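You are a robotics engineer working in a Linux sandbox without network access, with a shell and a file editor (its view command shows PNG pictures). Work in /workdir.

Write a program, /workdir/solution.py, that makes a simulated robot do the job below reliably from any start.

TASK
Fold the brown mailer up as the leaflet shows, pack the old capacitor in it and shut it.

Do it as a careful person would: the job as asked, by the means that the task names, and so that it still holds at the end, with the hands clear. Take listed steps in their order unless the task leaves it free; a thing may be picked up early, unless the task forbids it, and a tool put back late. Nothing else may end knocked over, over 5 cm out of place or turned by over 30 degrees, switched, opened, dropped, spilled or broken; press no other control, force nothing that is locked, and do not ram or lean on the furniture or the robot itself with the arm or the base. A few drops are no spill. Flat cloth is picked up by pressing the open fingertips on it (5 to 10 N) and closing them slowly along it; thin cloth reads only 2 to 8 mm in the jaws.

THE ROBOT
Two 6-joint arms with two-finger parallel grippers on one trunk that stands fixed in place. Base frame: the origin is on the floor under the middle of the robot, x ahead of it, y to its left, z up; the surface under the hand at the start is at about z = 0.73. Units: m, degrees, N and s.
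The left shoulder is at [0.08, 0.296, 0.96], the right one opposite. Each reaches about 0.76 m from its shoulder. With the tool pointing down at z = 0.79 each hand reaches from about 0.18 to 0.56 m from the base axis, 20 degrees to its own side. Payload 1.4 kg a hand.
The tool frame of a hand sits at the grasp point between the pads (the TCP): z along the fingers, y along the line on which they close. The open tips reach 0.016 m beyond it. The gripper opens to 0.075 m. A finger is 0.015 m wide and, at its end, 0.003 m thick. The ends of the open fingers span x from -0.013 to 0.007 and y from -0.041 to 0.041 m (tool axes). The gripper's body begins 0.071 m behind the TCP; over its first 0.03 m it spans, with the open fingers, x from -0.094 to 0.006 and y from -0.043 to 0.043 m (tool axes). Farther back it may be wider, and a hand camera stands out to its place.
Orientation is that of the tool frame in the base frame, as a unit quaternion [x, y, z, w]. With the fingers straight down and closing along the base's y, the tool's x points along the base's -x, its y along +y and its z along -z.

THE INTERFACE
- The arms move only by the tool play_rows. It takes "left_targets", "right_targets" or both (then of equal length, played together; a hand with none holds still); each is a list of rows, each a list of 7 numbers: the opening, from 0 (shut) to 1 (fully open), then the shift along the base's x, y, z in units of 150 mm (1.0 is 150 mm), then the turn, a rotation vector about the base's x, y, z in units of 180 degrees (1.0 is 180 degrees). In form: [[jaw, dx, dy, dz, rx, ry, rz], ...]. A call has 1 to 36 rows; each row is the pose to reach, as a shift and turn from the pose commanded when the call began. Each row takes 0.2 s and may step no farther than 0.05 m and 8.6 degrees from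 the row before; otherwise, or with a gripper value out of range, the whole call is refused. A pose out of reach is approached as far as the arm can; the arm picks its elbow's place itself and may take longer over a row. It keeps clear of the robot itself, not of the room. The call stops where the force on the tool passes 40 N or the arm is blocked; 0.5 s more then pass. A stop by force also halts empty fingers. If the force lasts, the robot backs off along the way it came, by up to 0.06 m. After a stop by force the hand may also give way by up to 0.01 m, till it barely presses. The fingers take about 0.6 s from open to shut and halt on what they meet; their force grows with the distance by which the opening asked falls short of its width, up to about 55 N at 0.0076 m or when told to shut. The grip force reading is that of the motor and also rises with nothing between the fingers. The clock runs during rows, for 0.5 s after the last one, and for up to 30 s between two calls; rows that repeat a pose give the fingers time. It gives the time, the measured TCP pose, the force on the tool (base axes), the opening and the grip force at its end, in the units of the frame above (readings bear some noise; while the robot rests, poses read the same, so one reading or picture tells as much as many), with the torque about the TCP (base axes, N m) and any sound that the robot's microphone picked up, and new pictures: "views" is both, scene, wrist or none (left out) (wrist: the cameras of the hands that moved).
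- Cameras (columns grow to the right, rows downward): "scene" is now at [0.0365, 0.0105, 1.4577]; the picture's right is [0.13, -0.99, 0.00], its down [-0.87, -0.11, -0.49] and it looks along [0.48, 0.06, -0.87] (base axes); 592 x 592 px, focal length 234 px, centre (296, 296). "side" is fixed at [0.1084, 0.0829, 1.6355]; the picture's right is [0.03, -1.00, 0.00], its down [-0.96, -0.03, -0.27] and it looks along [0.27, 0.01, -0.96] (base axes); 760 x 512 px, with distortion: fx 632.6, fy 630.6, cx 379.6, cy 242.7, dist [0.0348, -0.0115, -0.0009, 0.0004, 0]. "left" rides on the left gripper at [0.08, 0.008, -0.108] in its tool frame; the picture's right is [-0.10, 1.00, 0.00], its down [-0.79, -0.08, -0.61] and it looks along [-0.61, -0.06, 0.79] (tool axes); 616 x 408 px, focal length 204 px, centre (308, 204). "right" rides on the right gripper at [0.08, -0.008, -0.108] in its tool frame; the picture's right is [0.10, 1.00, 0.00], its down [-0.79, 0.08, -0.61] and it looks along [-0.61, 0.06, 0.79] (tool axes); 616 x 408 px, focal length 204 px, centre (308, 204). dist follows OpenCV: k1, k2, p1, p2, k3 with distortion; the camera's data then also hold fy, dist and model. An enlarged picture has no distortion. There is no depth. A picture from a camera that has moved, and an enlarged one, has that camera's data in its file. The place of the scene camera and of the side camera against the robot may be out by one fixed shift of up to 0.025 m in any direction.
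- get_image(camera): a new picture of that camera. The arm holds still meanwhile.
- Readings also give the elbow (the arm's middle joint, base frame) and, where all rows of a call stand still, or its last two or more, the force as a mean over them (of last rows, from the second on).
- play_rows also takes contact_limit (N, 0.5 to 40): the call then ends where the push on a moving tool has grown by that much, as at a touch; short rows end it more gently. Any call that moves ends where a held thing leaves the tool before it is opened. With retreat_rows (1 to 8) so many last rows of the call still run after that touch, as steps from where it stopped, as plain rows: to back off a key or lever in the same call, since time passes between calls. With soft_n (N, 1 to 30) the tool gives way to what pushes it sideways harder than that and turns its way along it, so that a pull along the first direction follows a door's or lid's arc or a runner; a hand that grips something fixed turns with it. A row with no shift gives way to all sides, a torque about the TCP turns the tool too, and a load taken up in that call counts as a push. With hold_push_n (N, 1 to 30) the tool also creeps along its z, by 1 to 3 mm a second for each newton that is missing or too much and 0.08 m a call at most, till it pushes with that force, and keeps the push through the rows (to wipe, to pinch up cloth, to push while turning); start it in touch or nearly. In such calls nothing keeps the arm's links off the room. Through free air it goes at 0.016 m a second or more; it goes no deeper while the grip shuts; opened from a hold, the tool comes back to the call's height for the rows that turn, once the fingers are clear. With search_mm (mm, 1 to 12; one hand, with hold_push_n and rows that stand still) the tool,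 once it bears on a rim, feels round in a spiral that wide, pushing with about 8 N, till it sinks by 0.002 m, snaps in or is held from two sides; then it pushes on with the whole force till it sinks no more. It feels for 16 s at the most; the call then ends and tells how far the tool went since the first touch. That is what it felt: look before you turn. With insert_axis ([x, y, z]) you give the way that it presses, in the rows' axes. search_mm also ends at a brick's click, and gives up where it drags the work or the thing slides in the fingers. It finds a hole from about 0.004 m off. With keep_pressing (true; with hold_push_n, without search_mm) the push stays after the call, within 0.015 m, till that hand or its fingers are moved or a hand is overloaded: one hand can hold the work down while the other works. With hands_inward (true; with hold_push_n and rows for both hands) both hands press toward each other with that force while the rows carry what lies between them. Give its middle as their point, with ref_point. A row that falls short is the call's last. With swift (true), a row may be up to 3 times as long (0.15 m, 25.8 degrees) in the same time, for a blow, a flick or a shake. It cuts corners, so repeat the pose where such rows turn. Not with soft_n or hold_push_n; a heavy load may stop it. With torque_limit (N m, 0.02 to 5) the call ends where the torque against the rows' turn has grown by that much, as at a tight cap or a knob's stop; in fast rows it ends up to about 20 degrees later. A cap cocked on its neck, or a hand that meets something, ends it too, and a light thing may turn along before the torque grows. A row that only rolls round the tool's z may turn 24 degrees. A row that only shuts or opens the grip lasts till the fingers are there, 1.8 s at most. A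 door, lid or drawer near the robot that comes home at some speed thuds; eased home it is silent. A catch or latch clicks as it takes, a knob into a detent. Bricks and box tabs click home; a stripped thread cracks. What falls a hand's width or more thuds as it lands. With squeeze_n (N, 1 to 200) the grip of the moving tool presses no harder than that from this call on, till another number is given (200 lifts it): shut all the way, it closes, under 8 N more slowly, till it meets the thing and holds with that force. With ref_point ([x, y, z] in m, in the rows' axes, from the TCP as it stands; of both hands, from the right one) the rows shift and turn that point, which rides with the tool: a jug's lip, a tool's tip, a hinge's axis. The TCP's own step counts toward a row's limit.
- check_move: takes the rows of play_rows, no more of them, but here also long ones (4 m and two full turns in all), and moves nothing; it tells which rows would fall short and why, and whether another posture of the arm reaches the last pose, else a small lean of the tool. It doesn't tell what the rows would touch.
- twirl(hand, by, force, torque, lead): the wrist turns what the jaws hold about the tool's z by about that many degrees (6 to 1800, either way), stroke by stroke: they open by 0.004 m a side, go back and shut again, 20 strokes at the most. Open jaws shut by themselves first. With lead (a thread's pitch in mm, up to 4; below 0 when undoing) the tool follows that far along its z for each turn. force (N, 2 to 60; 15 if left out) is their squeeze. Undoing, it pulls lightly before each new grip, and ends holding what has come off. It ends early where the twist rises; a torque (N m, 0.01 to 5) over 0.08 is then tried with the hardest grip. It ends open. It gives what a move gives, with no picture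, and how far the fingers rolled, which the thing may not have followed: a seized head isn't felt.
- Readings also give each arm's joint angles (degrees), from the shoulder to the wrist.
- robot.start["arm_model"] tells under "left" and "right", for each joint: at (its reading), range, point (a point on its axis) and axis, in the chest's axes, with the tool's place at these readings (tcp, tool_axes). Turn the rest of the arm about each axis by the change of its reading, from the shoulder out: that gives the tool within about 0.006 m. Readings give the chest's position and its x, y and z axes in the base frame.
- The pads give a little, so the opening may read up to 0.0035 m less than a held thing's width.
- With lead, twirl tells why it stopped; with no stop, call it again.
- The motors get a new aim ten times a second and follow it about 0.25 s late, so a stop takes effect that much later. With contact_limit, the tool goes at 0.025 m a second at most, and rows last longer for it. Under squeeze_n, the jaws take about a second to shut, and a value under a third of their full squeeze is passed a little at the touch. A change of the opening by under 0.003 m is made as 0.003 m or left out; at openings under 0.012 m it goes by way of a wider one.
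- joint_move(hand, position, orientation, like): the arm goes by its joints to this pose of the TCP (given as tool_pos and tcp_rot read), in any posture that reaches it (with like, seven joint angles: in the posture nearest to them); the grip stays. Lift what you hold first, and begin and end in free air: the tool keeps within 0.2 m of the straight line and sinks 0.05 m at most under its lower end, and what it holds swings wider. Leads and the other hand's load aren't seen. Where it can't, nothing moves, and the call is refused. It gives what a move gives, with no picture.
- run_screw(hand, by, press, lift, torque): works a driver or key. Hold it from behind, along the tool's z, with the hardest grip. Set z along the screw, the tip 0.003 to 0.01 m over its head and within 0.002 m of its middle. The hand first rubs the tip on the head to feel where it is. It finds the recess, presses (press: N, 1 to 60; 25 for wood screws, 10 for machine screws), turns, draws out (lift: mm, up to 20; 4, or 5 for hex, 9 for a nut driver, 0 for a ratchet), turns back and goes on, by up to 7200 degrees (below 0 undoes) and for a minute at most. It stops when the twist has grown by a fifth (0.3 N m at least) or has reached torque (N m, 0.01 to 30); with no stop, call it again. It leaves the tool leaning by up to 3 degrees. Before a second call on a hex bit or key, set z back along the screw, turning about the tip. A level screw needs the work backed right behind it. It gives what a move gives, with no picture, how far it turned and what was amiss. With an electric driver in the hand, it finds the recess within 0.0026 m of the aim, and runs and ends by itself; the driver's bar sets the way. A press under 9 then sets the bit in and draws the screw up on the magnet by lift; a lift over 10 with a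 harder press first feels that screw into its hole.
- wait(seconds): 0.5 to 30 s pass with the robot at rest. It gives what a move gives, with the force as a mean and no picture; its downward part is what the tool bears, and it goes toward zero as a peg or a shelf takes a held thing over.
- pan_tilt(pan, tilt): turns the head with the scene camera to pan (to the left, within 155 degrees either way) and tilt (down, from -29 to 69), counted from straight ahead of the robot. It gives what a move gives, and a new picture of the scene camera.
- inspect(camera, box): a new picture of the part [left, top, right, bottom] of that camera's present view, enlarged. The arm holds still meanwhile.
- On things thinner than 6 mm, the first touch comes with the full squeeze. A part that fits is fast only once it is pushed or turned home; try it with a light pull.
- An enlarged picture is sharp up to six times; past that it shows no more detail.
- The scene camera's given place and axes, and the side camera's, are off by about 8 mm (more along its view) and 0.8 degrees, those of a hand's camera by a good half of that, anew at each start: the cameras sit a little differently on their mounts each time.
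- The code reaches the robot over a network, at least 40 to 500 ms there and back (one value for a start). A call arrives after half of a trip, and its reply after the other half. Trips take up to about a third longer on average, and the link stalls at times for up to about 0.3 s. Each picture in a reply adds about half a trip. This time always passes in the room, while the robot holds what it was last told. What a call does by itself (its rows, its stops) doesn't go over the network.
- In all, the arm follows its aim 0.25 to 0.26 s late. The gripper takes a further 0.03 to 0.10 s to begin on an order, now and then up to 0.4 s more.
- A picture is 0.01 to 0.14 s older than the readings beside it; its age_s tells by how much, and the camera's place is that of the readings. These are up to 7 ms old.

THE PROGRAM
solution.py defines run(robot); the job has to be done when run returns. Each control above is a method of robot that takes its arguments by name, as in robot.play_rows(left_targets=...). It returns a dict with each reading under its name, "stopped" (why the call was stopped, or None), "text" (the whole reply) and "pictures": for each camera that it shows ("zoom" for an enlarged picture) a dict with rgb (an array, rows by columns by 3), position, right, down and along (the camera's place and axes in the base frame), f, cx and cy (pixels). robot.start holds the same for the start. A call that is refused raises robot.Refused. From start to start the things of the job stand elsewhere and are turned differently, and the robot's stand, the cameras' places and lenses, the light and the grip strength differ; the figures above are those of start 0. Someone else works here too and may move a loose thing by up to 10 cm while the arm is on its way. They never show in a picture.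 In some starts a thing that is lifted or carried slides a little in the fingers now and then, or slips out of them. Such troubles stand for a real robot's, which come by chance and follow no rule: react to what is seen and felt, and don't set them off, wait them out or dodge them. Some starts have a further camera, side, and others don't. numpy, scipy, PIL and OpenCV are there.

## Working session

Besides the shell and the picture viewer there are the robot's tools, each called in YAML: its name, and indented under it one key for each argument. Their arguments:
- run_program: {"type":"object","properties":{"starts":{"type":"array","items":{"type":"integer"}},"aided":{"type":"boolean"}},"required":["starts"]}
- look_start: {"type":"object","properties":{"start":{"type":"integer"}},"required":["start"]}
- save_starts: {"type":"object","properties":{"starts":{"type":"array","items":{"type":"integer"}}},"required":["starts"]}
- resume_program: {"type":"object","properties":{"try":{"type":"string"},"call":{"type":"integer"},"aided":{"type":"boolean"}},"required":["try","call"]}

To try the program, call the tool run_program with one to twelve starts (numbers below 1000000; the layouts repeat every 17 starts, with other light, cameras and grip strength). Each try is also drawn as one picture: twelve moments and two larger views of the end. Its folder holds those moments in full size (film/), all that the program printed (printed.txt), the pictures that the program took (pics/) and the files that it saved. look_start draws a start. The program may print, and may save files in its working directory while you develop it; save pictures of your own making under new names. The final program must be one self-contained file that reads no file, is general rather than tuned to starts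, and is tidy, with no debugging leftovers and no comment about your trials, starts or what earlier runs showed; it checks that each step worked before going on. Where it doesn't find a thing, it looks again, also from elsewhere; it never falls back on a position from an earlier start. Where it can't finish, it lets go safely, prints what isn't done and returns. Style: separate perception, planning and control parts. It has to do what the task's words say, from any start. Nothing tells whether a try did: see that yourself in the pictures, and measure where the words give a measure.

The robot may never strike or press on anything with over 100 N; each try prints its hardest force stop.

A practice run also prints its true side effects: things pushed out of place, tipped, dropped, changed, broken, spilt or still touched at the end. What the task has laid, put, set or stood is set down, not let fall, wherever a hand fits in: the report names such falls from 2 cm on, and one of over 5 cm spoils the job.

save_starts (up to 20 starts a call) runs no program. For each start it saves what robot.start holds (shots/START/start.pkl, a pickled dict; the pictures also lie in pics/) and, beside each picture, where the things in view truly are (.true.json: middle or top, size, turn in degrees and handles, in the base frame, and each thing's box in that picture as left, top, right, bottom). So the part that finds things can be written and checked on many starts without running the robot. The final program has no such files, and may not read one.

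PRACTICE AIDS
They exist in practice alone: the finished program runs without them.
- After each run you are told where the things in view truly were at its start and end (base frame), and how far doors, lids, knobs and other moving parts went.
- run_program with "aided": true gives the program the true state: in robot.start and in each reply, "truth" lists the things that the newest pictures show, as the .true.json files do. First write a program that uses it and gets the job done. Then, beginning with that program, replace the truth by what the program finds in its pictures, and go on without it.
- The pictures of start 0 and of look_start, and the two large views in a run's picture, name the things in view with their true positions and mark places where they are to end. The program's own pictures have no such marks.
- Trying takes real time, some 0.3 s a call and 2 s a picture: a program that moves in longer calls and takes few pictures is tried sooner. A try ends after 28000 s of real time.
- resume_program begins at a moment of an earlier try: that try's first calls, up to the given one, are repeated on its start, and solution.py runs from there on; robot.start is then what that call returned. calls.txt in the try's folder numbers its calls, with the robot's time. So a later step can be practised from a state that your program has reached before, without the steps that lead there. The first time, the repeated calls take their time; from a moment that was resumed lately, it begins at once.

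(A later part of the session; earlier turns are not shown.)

```bash
cd /workdir && cat dev/box.py dev/plan.py
```

```text
TABLE = 730.
def mirrored(half): return half + [(-x, y) for x, y in half[::-1]]
def panel_table():
    """name -> (parent, point on the crease, direction from the crease into the panel, outline), all on the flat blank"""
    T = {'floor': (None, None, None, mirrored([(93.3, -54), (93.3, 54)])),
         'front': ('floor', (0, -54), (0, -1), mirrored([(0.1, -95), (5.5, -96.3), (9.3, -100), (10.6, -105.2), (90, -105.2), (90, -54)])),
         'back': ('floor', (0, 54), (0, 1), mirrored([(90, 54), (90, 105)])),
         'lid': ('back', (0, 105), (0, 1), mirrored([(82.5, 105), (82.5, 209.8)])),
         'tuck': ('lid', (0, 209.8), (0, 1), mirrored([(78, 209.8), (78, 233), (76.3, 241.4), (71.6, 248.6), (64.4, 253.3), (56, 255)]))}
    ear = [(90, 57.5), (136, 57.5), (140, 62), (140, 88), (115.5, 102.3), (90, 103.5)]
    for s in (1, -1):
        for name, parent, x, pts in (
                ('front ear', 'front', 90, [(x, -y) for x, y in ear[::-1]]), ('back ear', 'back', 90, ear),
                ('outer', 'floor', 93.3, [(93.3, -55.5), (144.3, -55.5), (144.3, 55.5), (93.3, 55.5)]),
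                ('top', ('outer', s), 144.3, [(144.3, -52), (151.2, -52), (151.2, 52), (144.3, 52)]),
                ('inner', ('top', s), 151.2, [(151.2, -52), (201, -49), (201, -38), (204, -37), (204, -20), (201, -19), (201, 19), (204, 20), (204, 37), (201, 38), (201, 49), (151.2, 52)]),
                ('wing', 'lid', 81.7, [(81.7, 108), (92, 110), (103, 119.5), (115, 135), (124.5, 152), (124.5, 188), (81.7, 203)])):
            T[name, s] = (parent, (s * x, 0), (s, 0), [(s * a, b) for a, b in pts][::s])
    return T
PANELS = panel_table()
CREASES = [n for n in PANELS if n != 'floor']
def placements(angles):
    """name -> (R, t) that takes a flat-blank point (z = 0 at mid-thickness) into the box frame"""
    out = {}
    for name, (parent, at, way, _) in PANELS.items():
        if parent is None: out[name] = (np.eye(3), vec(0, 0, 1.5)); continue
        R, t = out[parent]; c = vec(*at, 0); Q = spin(vec(way[1], -way[0], 0), np.radians(angles.get(name, 0)))
        out[name] = (R @ Q, t + R @ (c - Q @ c))
    return out
def panel_cloud(outline, step=7):
    P = np.array(outline, float); pts = []
    for a, b in zip(P, np.roll(P, -1, 0)):
        n = int(np.ceil(norm(b - a) / step)); pts += [a + (b - a) * k / n for k in range(n)]
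    lo, hi = P.min(0), P.max(0)
    pts += [(x, y) for x in np.arange(lo[0] + 6, hi[0], 12) for y in np.arange(lo[1] + 6, hi[1], 12) if cv2.pointPolygonTest(P.astype('f4'), (x, y), False) > 0]
    return np.c_[np.array(pts), np.zeros(len(pts))]
CLOUDS = {n: panel_cloud(v[3]) for n, v in PANELS.items()}
def box_cloud(angles, names=None):
    return np.vstack([CLOUDS[n] @ R.T + t for n, (R, t) in placements(angles).items() if names is None or n in names])
def hand_gap(P, w, tip=-100.):
    """rough distance from points in the tool frame to the hand; fingers count only behind z = -tip"""
    x, y, z = P[..., 0], abs(P[..., 1]), P[..., 2]; u = 16 - z
    thick = np.minimum(3 + np.maximum(0.13 * u, 3.5 + 0.43 * (u - 27)), 25)
    side = np.maximum(7 + 0.8 * u, 48 + 1.84 * (u - 51))
    finger = np.max([x - 6, (-x - side) * np.where(u > 51, .48, .78), -x - 94, w / 2 - y, y - w / 2 - thick, -u, u - 87, tip - u], 0)
    body = np.max([x - 6, -x - 94, y - 47, z + 71, -z - 103], 0)
    motor = np.maximum(np.hypot(x + 44, y) - 36, np.maximum(z + 100, -z - 200))
    stalk = np.max([x - 90, -x, y - 14, z + 103, -z - 130], 0)
    camera = np.sqrt((x - 86) ** 2 + y ** 2 + (z + 116) ** 2) - 26
    return np.min([finger, body, motor, stalk, camera], 0)
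def hand_balls():
    """(x, y, z, radius) that cover the hand behind the fingers"""
    B = [(x, y, -86, 17) for x in (-80, -44, -8) for y in (-33, 0, 33)] + [(-44, 0, z, 36) for z in (-125, -165)] + [(x, 0, -116, 14) for x in (15, 40, 60)] + [(86, 0, -116, 24)]
    return np.array(B + [(-8, 0, -15, 14), (-20, 0, -42, 26), (-65, 0, -62, 22)], float)
BALLS = hand_balls()
class Reach:
    """closed-form kinematics for many poses at once"""
    def __init__(s, K):
        P, q = K.pt, K.at; s.base = P[0].copy(); s.base[2] = P[1][2]; s.lim = np.degrees(K.lim)
        s.r0 = np.hypot(*(P[1] - P[0])[:2]); s.l1 = norm(P[2] - P[1]); s.l2 = norm(P[3] - P[2])
        W = P[4] + K.ax[4] * ((P[5] - P[4]) @ K.ax[4]); s.l3 = norm(W - P[3]); s.w = (W - K.tcp) @ K.R
        d = P[3] - P[2]; s.bend = q[1] + q[2] - np.arctan2(np.hypot(d[0], d[1]), d[2]); s.side = np.sign(K.ax[0][2])
    def solve(s, p, R):
        W = p + R @ s.w; d = W - s.base; q1 = np.arctan2(d[:, 1], d[:, 0]); o = 0 * q1
        r = np.stack([np.cos(q1), np.sin(q1), o], 1); t = np.stack([-np.sin(q1), np.cos(q1), o], 1); z = R[:, :, 2]
        phi = np.arctan2((z * r).sum(1), z[:, 2]) % (2 * np.pi); q5 = np.arccos(np.clip((z * t).sum(1), -1, 1))
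        e = r * np.sin(phi)[:, None] + UP * np.cos(phi)[:, None]; x0 = r * np.cos(phi)[:, None] - UP * np.sin(phi)[:, None]
        q6 = np.arctan2((R[:, :, 0] * cross(z, x0)).sum(1), (R[:, :, 0] * x0).sum(1))
        J4 = W - s.l3 * e; a = ((J4 - s.base) * r).sum(1) - s.r0; b = J4[:, 2] - s.base[2]; D = np.hypot(a, b)
        g = np.arccos(np.clip((D ** 2 - s.l1 ** 2 - s.l2 ** 2) / (2 * s.l1 * s.l2), -1, 1))
        q2 = np.arctan2(a, b) - np.arctan2(s.l2 * np.sin(g), s.l1 + s.l2 * np.cos(g)); q3 = g + s.bend
        q = np.degrees(np.stack([s.side * q1, q2, q3, phi - q2 - q3, np.pi / 2 + s.side * (q5 - np.pi / 2), s.side * q6], 1))
        margin = np.minimum(np.minimum(q - s.lim[:, 0], s.lim[:, 1] - q).min(1), (s.l1 + s.l2 - 12 - D) / 3)
        margin = np.minimum(margin, 68 - abs(q[:, 4] - 90))
        E = s.base + r * (s.r0 + s.l1 * np.sin(q2))[:, None] + UP * (s.l1 * np.cos(q2))[:, None]
        n = r * -np.cos(phi)[:, None] + UP * np.sin(phi)[:, None]
        arm = np.stack([E + (J4 - E) * k for k in (0, .25, .5, .75, 1)] + [W + 45 * n], 1)
        hand = p[:, None] + BALLS[:, :3] @ R.transpose(0, 2, 1)
        return q, margin, np.concatenate([hand, arm], 1)
    def jacobian(s, q, p, R, tip):
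        """the tip's speed for each joint"""
        a = np.radians(q[:, 0]) * s.side; q2 = np.radians(q[:, 1:2]); phi = np.radians(q[:, 1:4].sum(1))[:, None]
        r = np.stack([np.cos(a), np.sin(a), 0 * a], 1); t = cross(UP, r); W = p + R @ s.w; S = s.base + s.r0 * r
        e = r * np.sin(phi) + UP * np.cos(phi); n = r * np.cos(phi) - UP * np.sin(phi)
        joints = [(s.base, s.side * UP), (S, t), (S + s.l1 * (r * np.sin(q2) + UP * np.cos(q2)), t), (W - s.l3 * e, t), (W, s.side * n), (W, s.side * R[:, :, 2])]
        return np.stack([cross(axis, tip - point) for point, axis in joints], 1)
RADII = np.r_[BALLS[:, 3], 50, 45, 45, 42, 42, 38]
def poses(keys, frame):
    return frame.out(np.array([k.tcp() for k in keys])), frame.R @ np.array([k.R for k in keys])
def room_gap(C):
    """clearance of the arm's balls from the table and from the robot's own platform"""
    n = len(BALLS) - 3; table = (C[:, :n, 2] - RADII[:n]).min(1) - TABLE
    d = np.maximum(np.stack([C[..., 0] - 150, C[..., 2] - 895], -1), 0)
    return table, (np.linalg.norm(d, axis=-1) - RADII).min(1)
def arms_gap(A, B):
    return (np.linalg.norm(A[:, :, None] - B[:, None], axis=-1) - RADII[:, None] - RADII).min((1, 2))
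def need(ok, what):
    if not ok: raise Failed(what)
def loaded(reach, keys, frame):
    """joint margin and arm balls for keys, with the command's lead under the key's force"""
    p, R = poses(keys, frame); q, m, C = reach.solve(p, R)
    F = np.array([ZERO if k.F is None else k.F for k in keys]) @ frame.R.T
    if F.any():
        J = reach.jacobian(q, p, R, frame.out(np.array([k.p for k in keys]))); lead = (J * F[:, None]).sum(2) / 1000 * (1 / Arm.KP + Arm.FLEX)
        qc = q + np.degrees(lead); m = np.minimum(m, np.minimum(qc - reach.lim[:, 0], reach.lim[:, 1] - qc).min(1) + 1)
        m = np.min([m, (215 - np.linalg.norm((J * lead[..., None]).sum(1), axis=1)) / 4, (25 - np.degrees(abs(lead)).max(1)) * 2,
                    (q[:, 2] - np.degrees(reach.bend) - 25 - np.linalg.norm(F, axis=1)) / 2], 0)
    return q, m, C
def rate(B, h, keys, frame, cloud=None, tip=-100, other=None, verbose=False):
    """least margin along the keys (degrees, or mm scaled alike)"""
    q, m, C = loaded(B.A[h].reach, keys, frame); table, body = room_gap(C)
    S = dict(joint=m.min(), table=table.min(), body=(body.min() - 30) / 2)
    if min(S.values()) > -5 or verbose:
        if cloud is not None: S['box'] = min(hand_gap((cloud - k.tcp()) @ k.R, k.w, tip).min() for k in keys) * 1.5
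        if cloud is not None: S['arm'] = (np.linalg.norm(C[:, -6:, None] - frame.out(cloud[::4]), axis=-1).min(2) - RADII[-6:]).min() / 2
        if other is not None: S['other'] = (arms_gap(C, other).min() - 20) / 2
        if len(B.things): S['things'] = (np.linalg.norm(C[:, :, None] - B.things[:, :3], axis=-1) - RADII[:, None] - B.things[:, 3]).min() / 2
    if verbose: print('   rate', h, {k: round(float(v)) for k, v in S.items()})
    return min(S.values())
REST = {h: Key(vec(300, s * 300, 960), DOWN, OPEN, ZERO, (0, 0, 0), ZERO) for h, s in (('left', 1), ('right', -1))}
def joint_line(K, way, step):
    """joint positions along a list of corners, at most about `step` degrees apart"""
    Q = [way[0]]
    for a, b in zip(way, way[1:]):
        (p0, R0), (p1, R1) = K.fk(a), K.fk(b)
        n = int(max(np.degrees(abs(b - a)).max(), norm(p1 - p0) / 6, np.degrees(norm(logm(R1 @ R0.T)))) / step) + 1
        Q += [a + (b - a) * t for t in np.arange(1, n + 1) / n]
    return np.array(Q)
def arm_balls(a):
    p, R = a.K.fk(a.goal); return a.reach.solve(p[None], R[None])[2]
def clearances(B, h, Q, w, cloud):
    p, R = B.A[h].K.fk_many(Q); C = B.A[h].reach.solve(p, R)[2]; table, body = room_gap(C)
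    gaps = [table, body - 22, p[:, 2] - 16 - w / 2 * abs(R[:, 2, 1]) - TABLE, arms_gap(C, arm_balls(B.A[HANDS[h == 'left']])) - 12,
            hand_gap((cloud - p[:, None]) @ R, w).min(1), (np.linalg.norm(C[:, -6:, None] - cloud[::5], axis=-1).min(2) - RADII[-6:]).min(1)]
    if len(B.things): gaps.append((np.linalg.norm(C[:, :, None] - B.things[:, :3], axis=-1) - RADII[:, None] - B.things[:, 3]).min((1, 2)))
    return np.min(gaps, 0)
def route(B, h, key):
    """rows that take a hand through free air to a key given in the base frame"""
    a = B.A[h]; cloud = B.f.out(box_cloud(B.angles))[::2]; w = max(a.key.w, key.w)
    def joints(p, R):
        q, m, _ = a.reach.solve(p[None], R[None]); return [np.radians(q[0])] if m[0] > -2 else None
    def detours(p, R): return [[]] + [q for d in (60, 130) for v in (UP, -R[:, 2], a.inward(p)) if (q := joints(p + d * v, R))]
    end = joints(key.tcp(), key.R); need(end, f'the {h} hand cannot reach {key.p.round()}')
    ways = [[a.goal] + u + m + v + end for u in detours(*a.K.fk(a.goal)) for v in detours(key.tcp(), key.R) for m in ([], joints(REST[h].p, DOWN))]
    ways.sort(key=lambda way: abs(np.diff(way, axis=0)).max(1).sum() + .05 * len(way)); best = None
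    for way in ways:
        Q = joint_line(a.K, way, 4); g = clearances(B, h, Q, w, cloud); n = np.arange(len(Q))
        lack = (np.minimum(25, np.minimum(g[0] + 3 * n, g[-1] + 3 * n[::-1])) - g).max()
        if best is None or lack < best[0] - 1: best = lack, way
        if lack < 2: break
    if best[0] > 10: print('  tight route', h, round(best[0]))
    p, R = a.K.fk_many(joint_line(a.K, best[1], 6)[1:])
    return [Key(Key(u, V, key.w, ZERO, (0, 0, 0)).point(key.at), V, key.w, ZERO, key.at, ZERO) for u, V in zip(p, R)]
def travel(B, h, key):
    if B.A[h].adrift: B.jm(h, B.A[h].key.tcp(), B.A[h].key.R)
    B.send({h: B.A[h].commands(route(B, h, B.f.key(key)))})
def home(B, *hands):
    for h in hands or HANDS:
        if norm(B.A[h].key.tcp() - REST[h].p) > 5: B.send({h: B.A[h].commands(route(B, h, REST[h]))}); B.jm(h, REST[h].p, REST[h].R)
NAMES = {'front': 'front wall', 'back': 'back wall', 'lid': 'lid', 'tuck': 'tuck flap'}
for s_, n_ in ((1, 'right'), (-1, 'left')):
    for a_, b_ in (('front ear', 'front ear'), ('back ear', 'back ear'), ('outer', 'outer wall'), ('top', 'wall top'), ('inner', 'inner wall'), ('wing', 'lid wing')): NAMES[a_, s_] = f'{n_} {b_}'
def sense(B, cams=()):
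    """box frame and angles from the truth"""
    name = lambda t: t['name'].replace('brown mailer', '').strip()
    B.note(B.r.wait(seconds=0.5)); T = {name(t): t for t in B.last['truth']}
    for cam in cams or (('scene',) if len(T) < 17 else ()): B.note(B.r.get_image(camera=cam)); T.update({name(t): t for t in B.last['truth']})
    P = [(0, 0)]; Q = [T['']['centre'][:2]]
    for n, p in (('front wall', (0, -54)), ('back wall', (0, 54)), ('right outer wall', (93.3, 0)), ('left outer wall', (-93.3, 0))):
        if n in T: P.append(p); Q.append(T[n]['pivot'][:2])
    P = np.array(P, float); Q = np.array(Q) * 1000; p, q = P - P.mean(0), Q - Q.mean(0)
    yaw = np.degrees(np.arctan2((p[:, 0] * q[:, 1] - p[:, 1] * q[:, 0]).sum(), (p * q).sum()))
    B.f = Frame(vec(*(Q.mean(0) - Rz(yaw)[:2, :2] @ P.mean(0)), TABLE), yaw); old = getattr(B, 'angles', {})
    B.angles = {k: T[n]['now'] if n in T else B.T[n]['now'] if n in B.T and 'ear' in n else old.get(k, 0.) for k, n in NAMES.items()}
    if 'back wall' not in T and 'lid' in T: p = B.f.into(np.array(T['lid']['pivot']) * 1000); B.angles['back'] = np.degrees(np.arctan2(p[2] - 1.5, p[1] - 54))
    missing = [n for n in NAMES.values() if n not in T]
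    
def setup(robot, keep=False):
    st = pickle.load(open('/workdir/shots/12/start.pkl', 'rb')) if 'arm_model' not in robot.start else robot.start
    robot.start['arm_model'] = st['arm_model']
    B = Bot(robot); B.A['left'].off = np.radians([-0.07, 0.64, -0.34, 0.25, 0.56, -0.46]); B.A['right'].off = np.radians([-0.33, -1.03, 2.23, -3.0, -0.2, 3.0])
    for a in B.A.values(): a.resync(); a.reach = Reach(a.K)
    B.things = np.zeros((0, 4))
    for h in () if keep else HANDS: B.jm(h, REST[h].p, REST[h].R)
    sense(B, ('left', 'right', 'scene')); return B
def adopt(B, h, key):
    a = B.A[h]; a.qc, a.goal, a.slip, a.key = a.commands([B.f.key(key)])[0]; a.jaw = a.key.w
```

```bash
cd /workdir && cat dev/crease.py dev/push.py dev/acts.py dev/e1.py dev/e2.py dev/dbg.py
```

```text
def jaw_for(theta, lean, d, L):
    """opening at which the outer finger holds the flap at theta"""
    a = theta - lean
    if a <= 90: return L * cosd(a) + 1.5 * sind(a) + d * cosd(lean) - 3 * sind(lean)
    return (d * sind(theta) - 1) / sind(a)
def sprung(theta): return max(0., .6 * (theta - 11))
class Flap:
    def __init__(s, creases, spots, head, L, press, squeeze): s.creases = creases; s.spots = [vec(*p, 0) for p in spots]; s.head = head; s.n = Rz(head) @ X; s.L = L; s.P = press; s.C = squeeze
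    def angle(s, angles): return sum(angles[c] for c in s.creases)
FRONT = Flap(['front'], [(-45, -54), (45, -54)], 90, 51.2, 26, 19)
TUCK = Flap(['tuck'], [(-25, 209.8), (25, 209.8)], -90, 45.2, 25, 19)
INNER = {s: Flap([('top', s), ('inner', s)], [(s * 148, 0)], 90 + 90 * s, 53, 20, 12) for s in (1, -1)}
STEEP = 37
class Straddle:
    """the open jaws over a flap: the inner finger pins the blank, the outer one stands beyond the flap's edge"""
    TOP = 40; askew = 0.
    def __init__(s, flap, h, e, beta, flip, th0, most=54):
        s.flap = flap; s.h = h; s.e = e; s.beta = beta; s.flip = flip; s.th0 = th0
        R = s.R(0); s.at = (0 if beta == 0 else 6 if R[2, 0] < 0 else -7, np.sign(R[:, 1] @ flap.n), 16)
        s.d = min(OPEN - flap.L * cosd(th0) - 4.5, most); s.p = e + s.d * flap.n + 3 * UP
        s.P = flap.P if th0 < STEEP else min(flap.P, 22); s.side = .4 if th0 < STEEP else .2
    def R(s, lean): return grip(s.flap.head, lean + s.askew, s.beta, s.flip)
    def carried(s, lean): return lean + np.degrees(np.arcsin(min(1, sind(s.th0) + s.d * sind(lean) / s.flap.L)))
    def key(s, lean, theta=None, bite=0, w=None, up=0, F=1):
        return Key(s.p + up * UP, s.R(lean), w or min(OPEN, jaw_for(theta, lean, s.d, s.flap.L)), F * s.P * (s.flap.n * s.side * (F >= 1) - UP), s.at, bite=bite)
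    def pinch(s, w=0., up=0., F=4): return Key(s.e + (3 + up) * UP, s.R(0), w, -F * UP, (s.at[0], 0, 16), ZERO)
    def outline(s, hard=False): return [s.key(0, w=OPEN, up=80, F=0), s.key(-3, w=OPEN), s.key(s.TOP / 2, s.carried(s.TOP / 2)), s.key(s.TOP, s.carried(s.TOP), F=1.35 if hard else 1)]
    def lean(s, B): return -np.degrees(np.arcsin(B.axes(s.h)[2, 1] * s.at[1]))
    def say(s, B, t):
        if not globals().get('LOUD'): return
        h = s.h; p = B.tip(h, s.at)
        print(f'  {t}: w {B.A[h].opening:.1f} gf {B.last[h + "_grasp_force"]} F {norm(B.last[h + "_wrist_force"]):.0f} lean {s.lean(B):.1f} d {(p - s.e) @ s.flap.n:.1f}/{s.d:.0f} z {p[2]:.1f}', B.ang(*[NAMES[c] for c in s.flap.creases]))
    def land(s, B, lean, F):
        travel(B, s.h, s.key(lean, w=OPEN, up=80, F=0))
        B.go(s.h, *[s.key(lean, w=OPEN, up=u, F=0) for u in (s.flap.L * sind(s.th0) + 20, 6, 2, -2)], s.key(lean, w=OPEN, F=.1), s.key(lean, w=OPEN, F=F), step=10)
    def stroke(s, B, goal=0):
        first = s.th0 < 15; f = s.flap; h = s.h
        s.land(B, -5 if first else 0, .99)
        if first: s.say(B, 'land'); s.askew = np.clip(s.lean(B) + 2.3, -2.5, 3)
        if s.th0 < STEEP:
            def held(l):
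                k = s.key(l, s.carried(max(l, 0)), 14)
                if first: k.bite = k.w - f.L + 3
                return k
            C = f.C if first else f.C * .7; l0 = -3 if first else 0
            B.go(h, *[held(l0)] * 4, squeeze_n=C); s.say(B, 'shut')
            B.go(h, *[held(l) for l in (l0 / 3, 2, 6, 10)]); s.say(B, 10)
            B.go(h, *[held(l) for l in (14, 18, 22, 26)], squeeze_n=f.C * .65); s.say(B, 26)
            t = s.carried(s.TOP); B.go(h, *[held(l) for l in np.linspace(30, s.TOP, 4)], squeeze_n=max(6, f.C * .37)); s.say(B, f'top {t:.0f}')
            back = [held(l) for l in np.linspace(s.TOP, s.TOP * .45, 6)]
        else:
            t = s.th0 + 50
            B.go(h, *[s.key(l, s.th0 + 50 * l / s.TOP) for l in np.linspace(0, s.TOP, 10)], squeeze_n=35); s.say(B, f'top {t:.0f} w {B.A[h].key.w:.1f}')
            t = max(t, min(goal, 145)); B.go(h, s.key(s.TOP, t), s.key(s.TOP, t), step=2); s.say(B, f'to {t} w {B.A[h].key.w:.1f}')
            if goal > 150:
                for u in (155, 165, 172): B.go(h, *[s.key(s.TOP, u, F=1.35)] * 2, step=2); s.say(B, f'to {u} w {B.A[h].key.w:.1f}')
                t = 161
            back = [s.key(s.TOP, 135), s.key(s.TOP * .6, w=OPEN)] if t > 140 else [s.key(s.TOP * .6, w=OPEN)]
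        B.go(h, *back, s.key(s.TOP * .3, w=OPEN), s.key(0, w=OPEN, F=0), step=3, turn=4); B.go(h, s.key(0, w=OPEN, up=80, F=0))
        for c in f.creases: B.angles[c] = sprung(t / len(f.creases))
    def grab(s, B):
        s.land(B, 0, .5); B.go(s.h, s.pinch(F=10), s.pinch(), step=3, squeeze_n=25); s.say(B, 'grab')
def straddles(flap, angles, most=54):
    return [Straddle(flap, h, e, beta, flip, flap.angle(angles), most) for h in HANDS for e in flap.spots for beta in range(-40, 41, 10) for flip in (1, -1)]
def standing(angles, flap):
    up = [n for n, (R, t) in placements(angles).items() if R[2, 2] < .99 and n not in flap.creases and PANELS[n][0] not in flap.creases]
    return box_cloud(angles, up) if up else None
def best_stroke(B, flap, frame=None, hard=False):
    cloud = standing(B.angles, flap)
    return max(((min(rate(B, k.h, k.outline(hard), frame or B.f, cloud), 12) - abs(k.beta) / 15, k) for k in straddles(flap, B.angles)), key=lambda o: o[0])
def stroke(B, flap, goal=0):
    sc, k = best_stroke(B, flap, None, goal > 150); print('stroke', flap.creases[0], f'{k.th0:.0f}->{goal}', k.h, k.e[:2], k.beta, k.flip, f'score {sc:.0f}')
    clear_for(B, k.h); k.stroke(B, goal); sense(B); B.show('rest')
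def clear_for(B, h): home(B, HANDS[h == 'left'])
def between(a, b, turn, t):
    """frames from a to b; the yaw changes by turn"""
    return Frame(a.t + (b.t - a.t) * t, a.yaw + turn * t)
def carry_keys(key, a, b, turn):
    n = int(max(abs(turn) / 5, norm(b.t - a.t) / 20)) + 1
    return [between(a, b, turn, t).key(key) for t in np.arange(n + 1) / n]
def wrap(a): return (a + 180) % 360 - 180
def best_carry(B, goal, flap):
    turn = wrap(goal.yaw - B.f.yaw); cloud = standing(B.angles, flap); out = []
    for k in straddles(flap, {**B.angles, flap.creases[0]: max(STEEP, flap.angle(B.angles)), **{c: 0 for c in flap.creases[1:]}}, 37):
        ends = [k.key(0, w=OPEN, up=80, F=0), k.key(0, w=OPEN, F=.5)]; sc = rate(B, k.h, ends, B.f, cloud)
        if sc > -5: sc = min(sc, rate(B, k.h, carry_keys(k.pinch(), B.f, goal, turn)[::3] + [goal.key(k.pinch(60, u, 0)) for u in (0, 80)], Frame()))
        if sc > -5: sc = min(sc, rate(B, k.h, [k.pinch()], goal, cloud))
        out.append((min(sc, 12) - abs(k.beta) / 15, k))
    return max(out, key=lambda o: o[0])
def carry(B, goal):
    out = []
    for flap in (FRONT, INNER[1], INNER[-1]):
        sc = best_carry(B, goal, flap)[0]
        if flap.angle(B.angles) < STEEP: sc = min(sc, best_stroke(B, flap)[0]) - 2
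        out.append((sc + 3 * (flap is FRONT and B.angles['front'] > 70), flap))
    flap = max(out, key=lambda o: o[0])[1]
    for _ in range(4):
        if flap.angle(B.angles) < STEEP: stroke(B, flap)
    sc, k = best_carry(B, goal, flap); h = k.h; print('carry', flap.creases[0], h, k.e[:2], k.beta, k.flip, f'score {sc:.0f}')
    clear_for(B, h); k.grab(B); need(B.A[h].opening < 8, 'grab')
    B.send({h: B.A[h].commands(carry_keys(k.pinch(), B.f, goal, wrap(goal.yaw - B.f.yaw)))}); B.f = goal
    B.go(h, k.pinch(OPEN), k.pinch(OPEN, 0, 0), step=5); B.go(h, k.pinch(OPEN, 80, 0)); sense(B); B.show(f'carried {(B.f.t - goal.t).round()} {wrap(B.f.yaw - goal.yaw):.0f}')
def aim(cam, lx, ly):
    """hand pointing down, its camera toward azimuth cam, its top leaning by (lx, ly) degrees"""
    return expm(np.radians([-ly, lx, 0])) @ Rz(cam + 180) @ DOWN
def finger_points():
    """edges of the two shut fingers, from the middle of the tip"""
    u = np.arange(0, 60, 1.5); thick = 3 + np.maximum(0.13 * u, 3.5 + 0.43 * (u - 27))
    return np.vstack([np.c_[x + 0 * u, side * thick, -u] for x in (6, -7 - 0.8 * u) for side in (1, -1)])
FINGERS = finger_points()
OUTLINES = {n: np.array(v[3], 'f4') for n, v in PANELS.items()}
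def inside(name, P):
    A = OUTLINES[name]; D = np.roll(A, -1, 0) - A; px, py = P[:, :1], P[:, 1:2]
    crossing = (A[:, 1] > py) != (A[:, 1] + D[:, 1] > py)
    return (crossing & (px < A[:, 0] + (py - A[:, 1]) * D[:, 0] / np.where(D[:, 1] == 0, 1, D[:, 1]))).sum(1) % 2 == 1
def touch(angles, name, spot, R, force=0., gap=0., face=1):
    """key at which the shut fingers touch the outside (face -1: the inside) of a panel, their tip over a spot of the flat blank"""
    Q, t = placements(angles)[name]; P = FINGERS @ (Q.T @ R).T + vec(*spot, 0)
    depth = (face * P[inside(name, P), 2]).max(initial=0) + 1.5 + gap
    return Key(t + Q @ vec(*spot, -face * depth), R, 0., face * force * Q[:, 2], TIP, ZERO)
def blend(knots, t, s=1):
    """aim() between knots (t, cam, lx, ly); s = -1 mirrors it"""
    K = np.array(knots, float); cam, lx, ly = [np.interp(t, K[:, 0], K[:, i]) for i in (1, 2, 3)]
    return aim(90 + s * (cam - 90), s * lx, ly)
def lifted(key, by, along=None):
    """the key without force, drawn back along the fingers or another way"""
    return Key(key.p + by * (-key.R[:, 2] if along is None else along), key.R, key.w, ZERO, key.at, ZERO)
def press_key(spot, R, force):
    """shut fingers pressing on a level spot"""
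    return Key(vec(*spot) - UP * (FINGERS @ R.T)[:, 2].min(), R, 0., -force * UP, TIP, ZERO)
def cap_key(c, yaw, beta, flip, w, up=0., z=22.): return Key(vec(*c[:2], TABLE + z + up), grip(yaw + 90, 0, beta, flip), w, ZERO, (0, 0, 0), ZERO)
def park(B, goal, yaw):
    t = B.T['old capacitor']; c = np.array(t['centre']) * 1000; f = B.f; h = 'right'; out = []
    for beta in range(-40, 41, 10):
        for flip in (1, -1):
            for y1 in (yaw, yaw + 180):
                keys = [cap_key(p, y, beta, flip, OPEN, u) for p, y in ((c, t['yaw']), (goal, y1)) for u in (0, 70)]
                out.append((min(rate(B, h, keys, Frame()), 12) - abs(beta) / 15 - abs(wrap(y1 - t['yaw'])) / 100, beta, flip, y1))
    sc, beta, flip, y1 = max(out); print('park score', round(sc), beta, flip)
    K = lambda p, y, w, u: f.inverse().key(cap_key(p, y, beta, flip, w, u))
    travel(B, h, K(c, t['yaw'], OPEN, 70)); B.go(h, K(c, t['yaw'], OPEN, 0), step=15); B.go(h, K(c, t['yaw'], 0, 0), squeeze_n=30)
    B.go(h, K(c, t['yaw'], 0, 40)); print('held', B.A[h].opening, B.A[h].force().round(1))
    B.go(h, K(goal, y1, 0, 40), K(goal, y1, 0, 10), K(goal, y1, 0, -2), K(goal, y1, 0, -2), K(goal, y1, OPEN, 0), K(goal, y1, OPEN, 0), K(goal, y1, OPEN, 70)); B.f = f; home(B, h)
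def pack(B):
    t = B.T['old capacitor']; c = np.array(t['centre']) * 1000; f = B.f; h = 'right'; out = []; cloud = f.out(box_cloud(B.angles))
    def inside(turn, beta, flip, w, up, F=0):
        R = Rx(9) @ grip(turn + 90, 0, beta, flip); return Key(vec(0, -2, 29) + up * (Rx(9) @ UP), R, w, F * UP, (0, 0, 0), ZERO)
    for beta in range(-40, 41, 10):
        for flip in (1, -1):
            for turn in (0, 180):
                keys = [cap_key(c, t['yaw'], beta, flip, 64, u) for u in (0, 75)] + [f.key(inside(turn, beta, flip, 62, u)) for u in (0, 70)]
                out.append((min(rate(B, h, keys, Frame(), cloud), 12) - abs(beta) / 15 - abs(wrap(f.yaw + turn - t['yaw'])) / 100, beta, flip, turn))
    sc, beta, flip, turn = max(out); print('pack score', round(sc), beta, flip)
    def K(w, u, F=0):
        k = cap_key(c, t['yaw'], beta, flip, w, u); k.F = F * UP; return f.inverse().key(k)
    I = lambda *a: inside(turn, beta, flip, *a)
    travel(B, h, K(OPEN, 70)); B.go(h, K(OPEN, 0), step=15); B.go(h, K(0, 0), squeeze_n=30)
    B.go(h, K(0, 75, 3)); print('held', B.A[h].opening, B.A[h].force().round(1))
    near = I(0, 70, 3); near.p = near.p + vec(60, -25, 0); B.go(h, near, I(0, 65, 3)); B.settle(h); B.show('over', h)
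    B.go(h, I(0, 12, 3), I(0, 2, 2), I(0, -1, -1), step=10); B.show('down', h)
    B.go(h, I(62, 0), I(62, 0), I(62, 0), I(62, 75), step=15); home(B, h); sense(B); B.show('packed')
    t = B.T['old capacitor']; print('cap', fmt(B.f.into(np.array(t['centre']) * 1000)), wrap(t['yaw'] - B.f.yaw))
def run(robot):
    B=setup(robot)
    park(B,vec(330,-370),0)
    for s in (1,-1): stroke(B,INNER[s])
    carry(B,Frame([410,50,730],-150))
    for goal in (140,140,140,155,155):
        if B.angles['front']<86: stroke(B,FRONT,goal)
    stroke(B,TUCK)
    perform(B,raise_back(B.angles,164),'back'); need(B.angles['back']>70,'back')
    carry(B,Frame([420,0,730],-90)); need(abs(B.f.yaw+90)<8,'carry')
    for s in (-1,1):
        for e in ('back ear','front ear'): perform(B,flap_push(B.angles,(e,s),152),e)
    perform(B,nudge(B.angles,'front'),'nf',keep=True); perform(B,nudge(B.angles,'back'),'nb',0,True,True)
    for s in (1,-1):
        perform(B,raise_side(B.angles,s),'raise',0,s==1,True)
        perform(B,RollSide(B.angles,s),'roll',0,True); need(B.angles['top',s]>80,'side')
    B.look(170); pack(B); B.look(170)
    for s in (1,-1): perform(B,flap_push(B.angles,('wing',s),152),'wing',3)
    B.look(170)
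def run(robot):
    t0=time.time(); B=restore(robot,'072_start12'); sense(B,('scene',))
    perform(B,fitted(B,lambda T:fold_tuck(B.angles,T),TILTS['fold tuck'],tip=48),'fold',0)
    perform(B,shut_lid(B.angles,TILTS['shut']),'shut',1); allangles(B)
    B.look(170); B.note(B.r.wait(seconds=20)); allangles(B)
STATES = {}
_note = Bot.note
def remember(B):
    STATES[round(B.last['time_s'], 1)] = dict(f=(B.f.t, B.f.yaw), angles=dict(getattr(B, 'angles', {})), things=getattr(B, 'things', None),
        A={h: (a.qc, a.goal, a.slip, dict(a.key.__dict__), a.jaw, a.off) for h, a in B.A.items()})
    pickle.dump(STATES, open('states.pkl', 'wb'))
_send = Bot.send
def send(B, C, **kw):
    try: return _send(B, C, **kw)
    finally: remember(B)
Bot.send = send
def restore(robot, run):
    robot.start['arm_model'] = pickle.load(open('/workdir/shots/12/start.pkl', 'rb'))['arm_model']
    B = Bot(robot); S = pickle.load(open(f'/workdir/runs/{run}/states.pkl', 'rb')); t = max(k for k in S if k <= robot.start['time_s'] + .11); S = S[t]
    B.f = Frame(*S['f']); B.angles = S['angles']; B.things = S['things']
    for h, a in B.A.items():
        a.qc, a.goal, a.slip, k, a.jaw, a.off = S['A'][h]; a.key = Key(); a.key.__dict__.update(k); a.reach = Reach(a.K)
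    return B
def allangles(B, *names): print('     ', ' '.join(f"{''.join(w[0] for w in n.split())}={t['now']:.1f}" for n, t in sorted(B.T.items()) if 'now' in t and (not names or any(m in n for m in names))))
def zoom(B, cam, c, size):
    pic = B.note(B.r.get_image(camera=cam))['pictures'][cam]; P = B.f.out(c); u = project(pic, P); w = size * pic['f'] / norm(P - np.array(pic['position']) * 1000)
    H, W = pic['rgb'].shape[:2]; box = [int(max(0, u[0] - w)), int(max(0, u[1] - w)), int(min(W, u[0] + w)), int(min(H, u[1] + w))]
    if box[2] - box[0] > 8 and box[3] - box[1] > 8: B.note(B.r.inspect(camera=cam, box=box))
```

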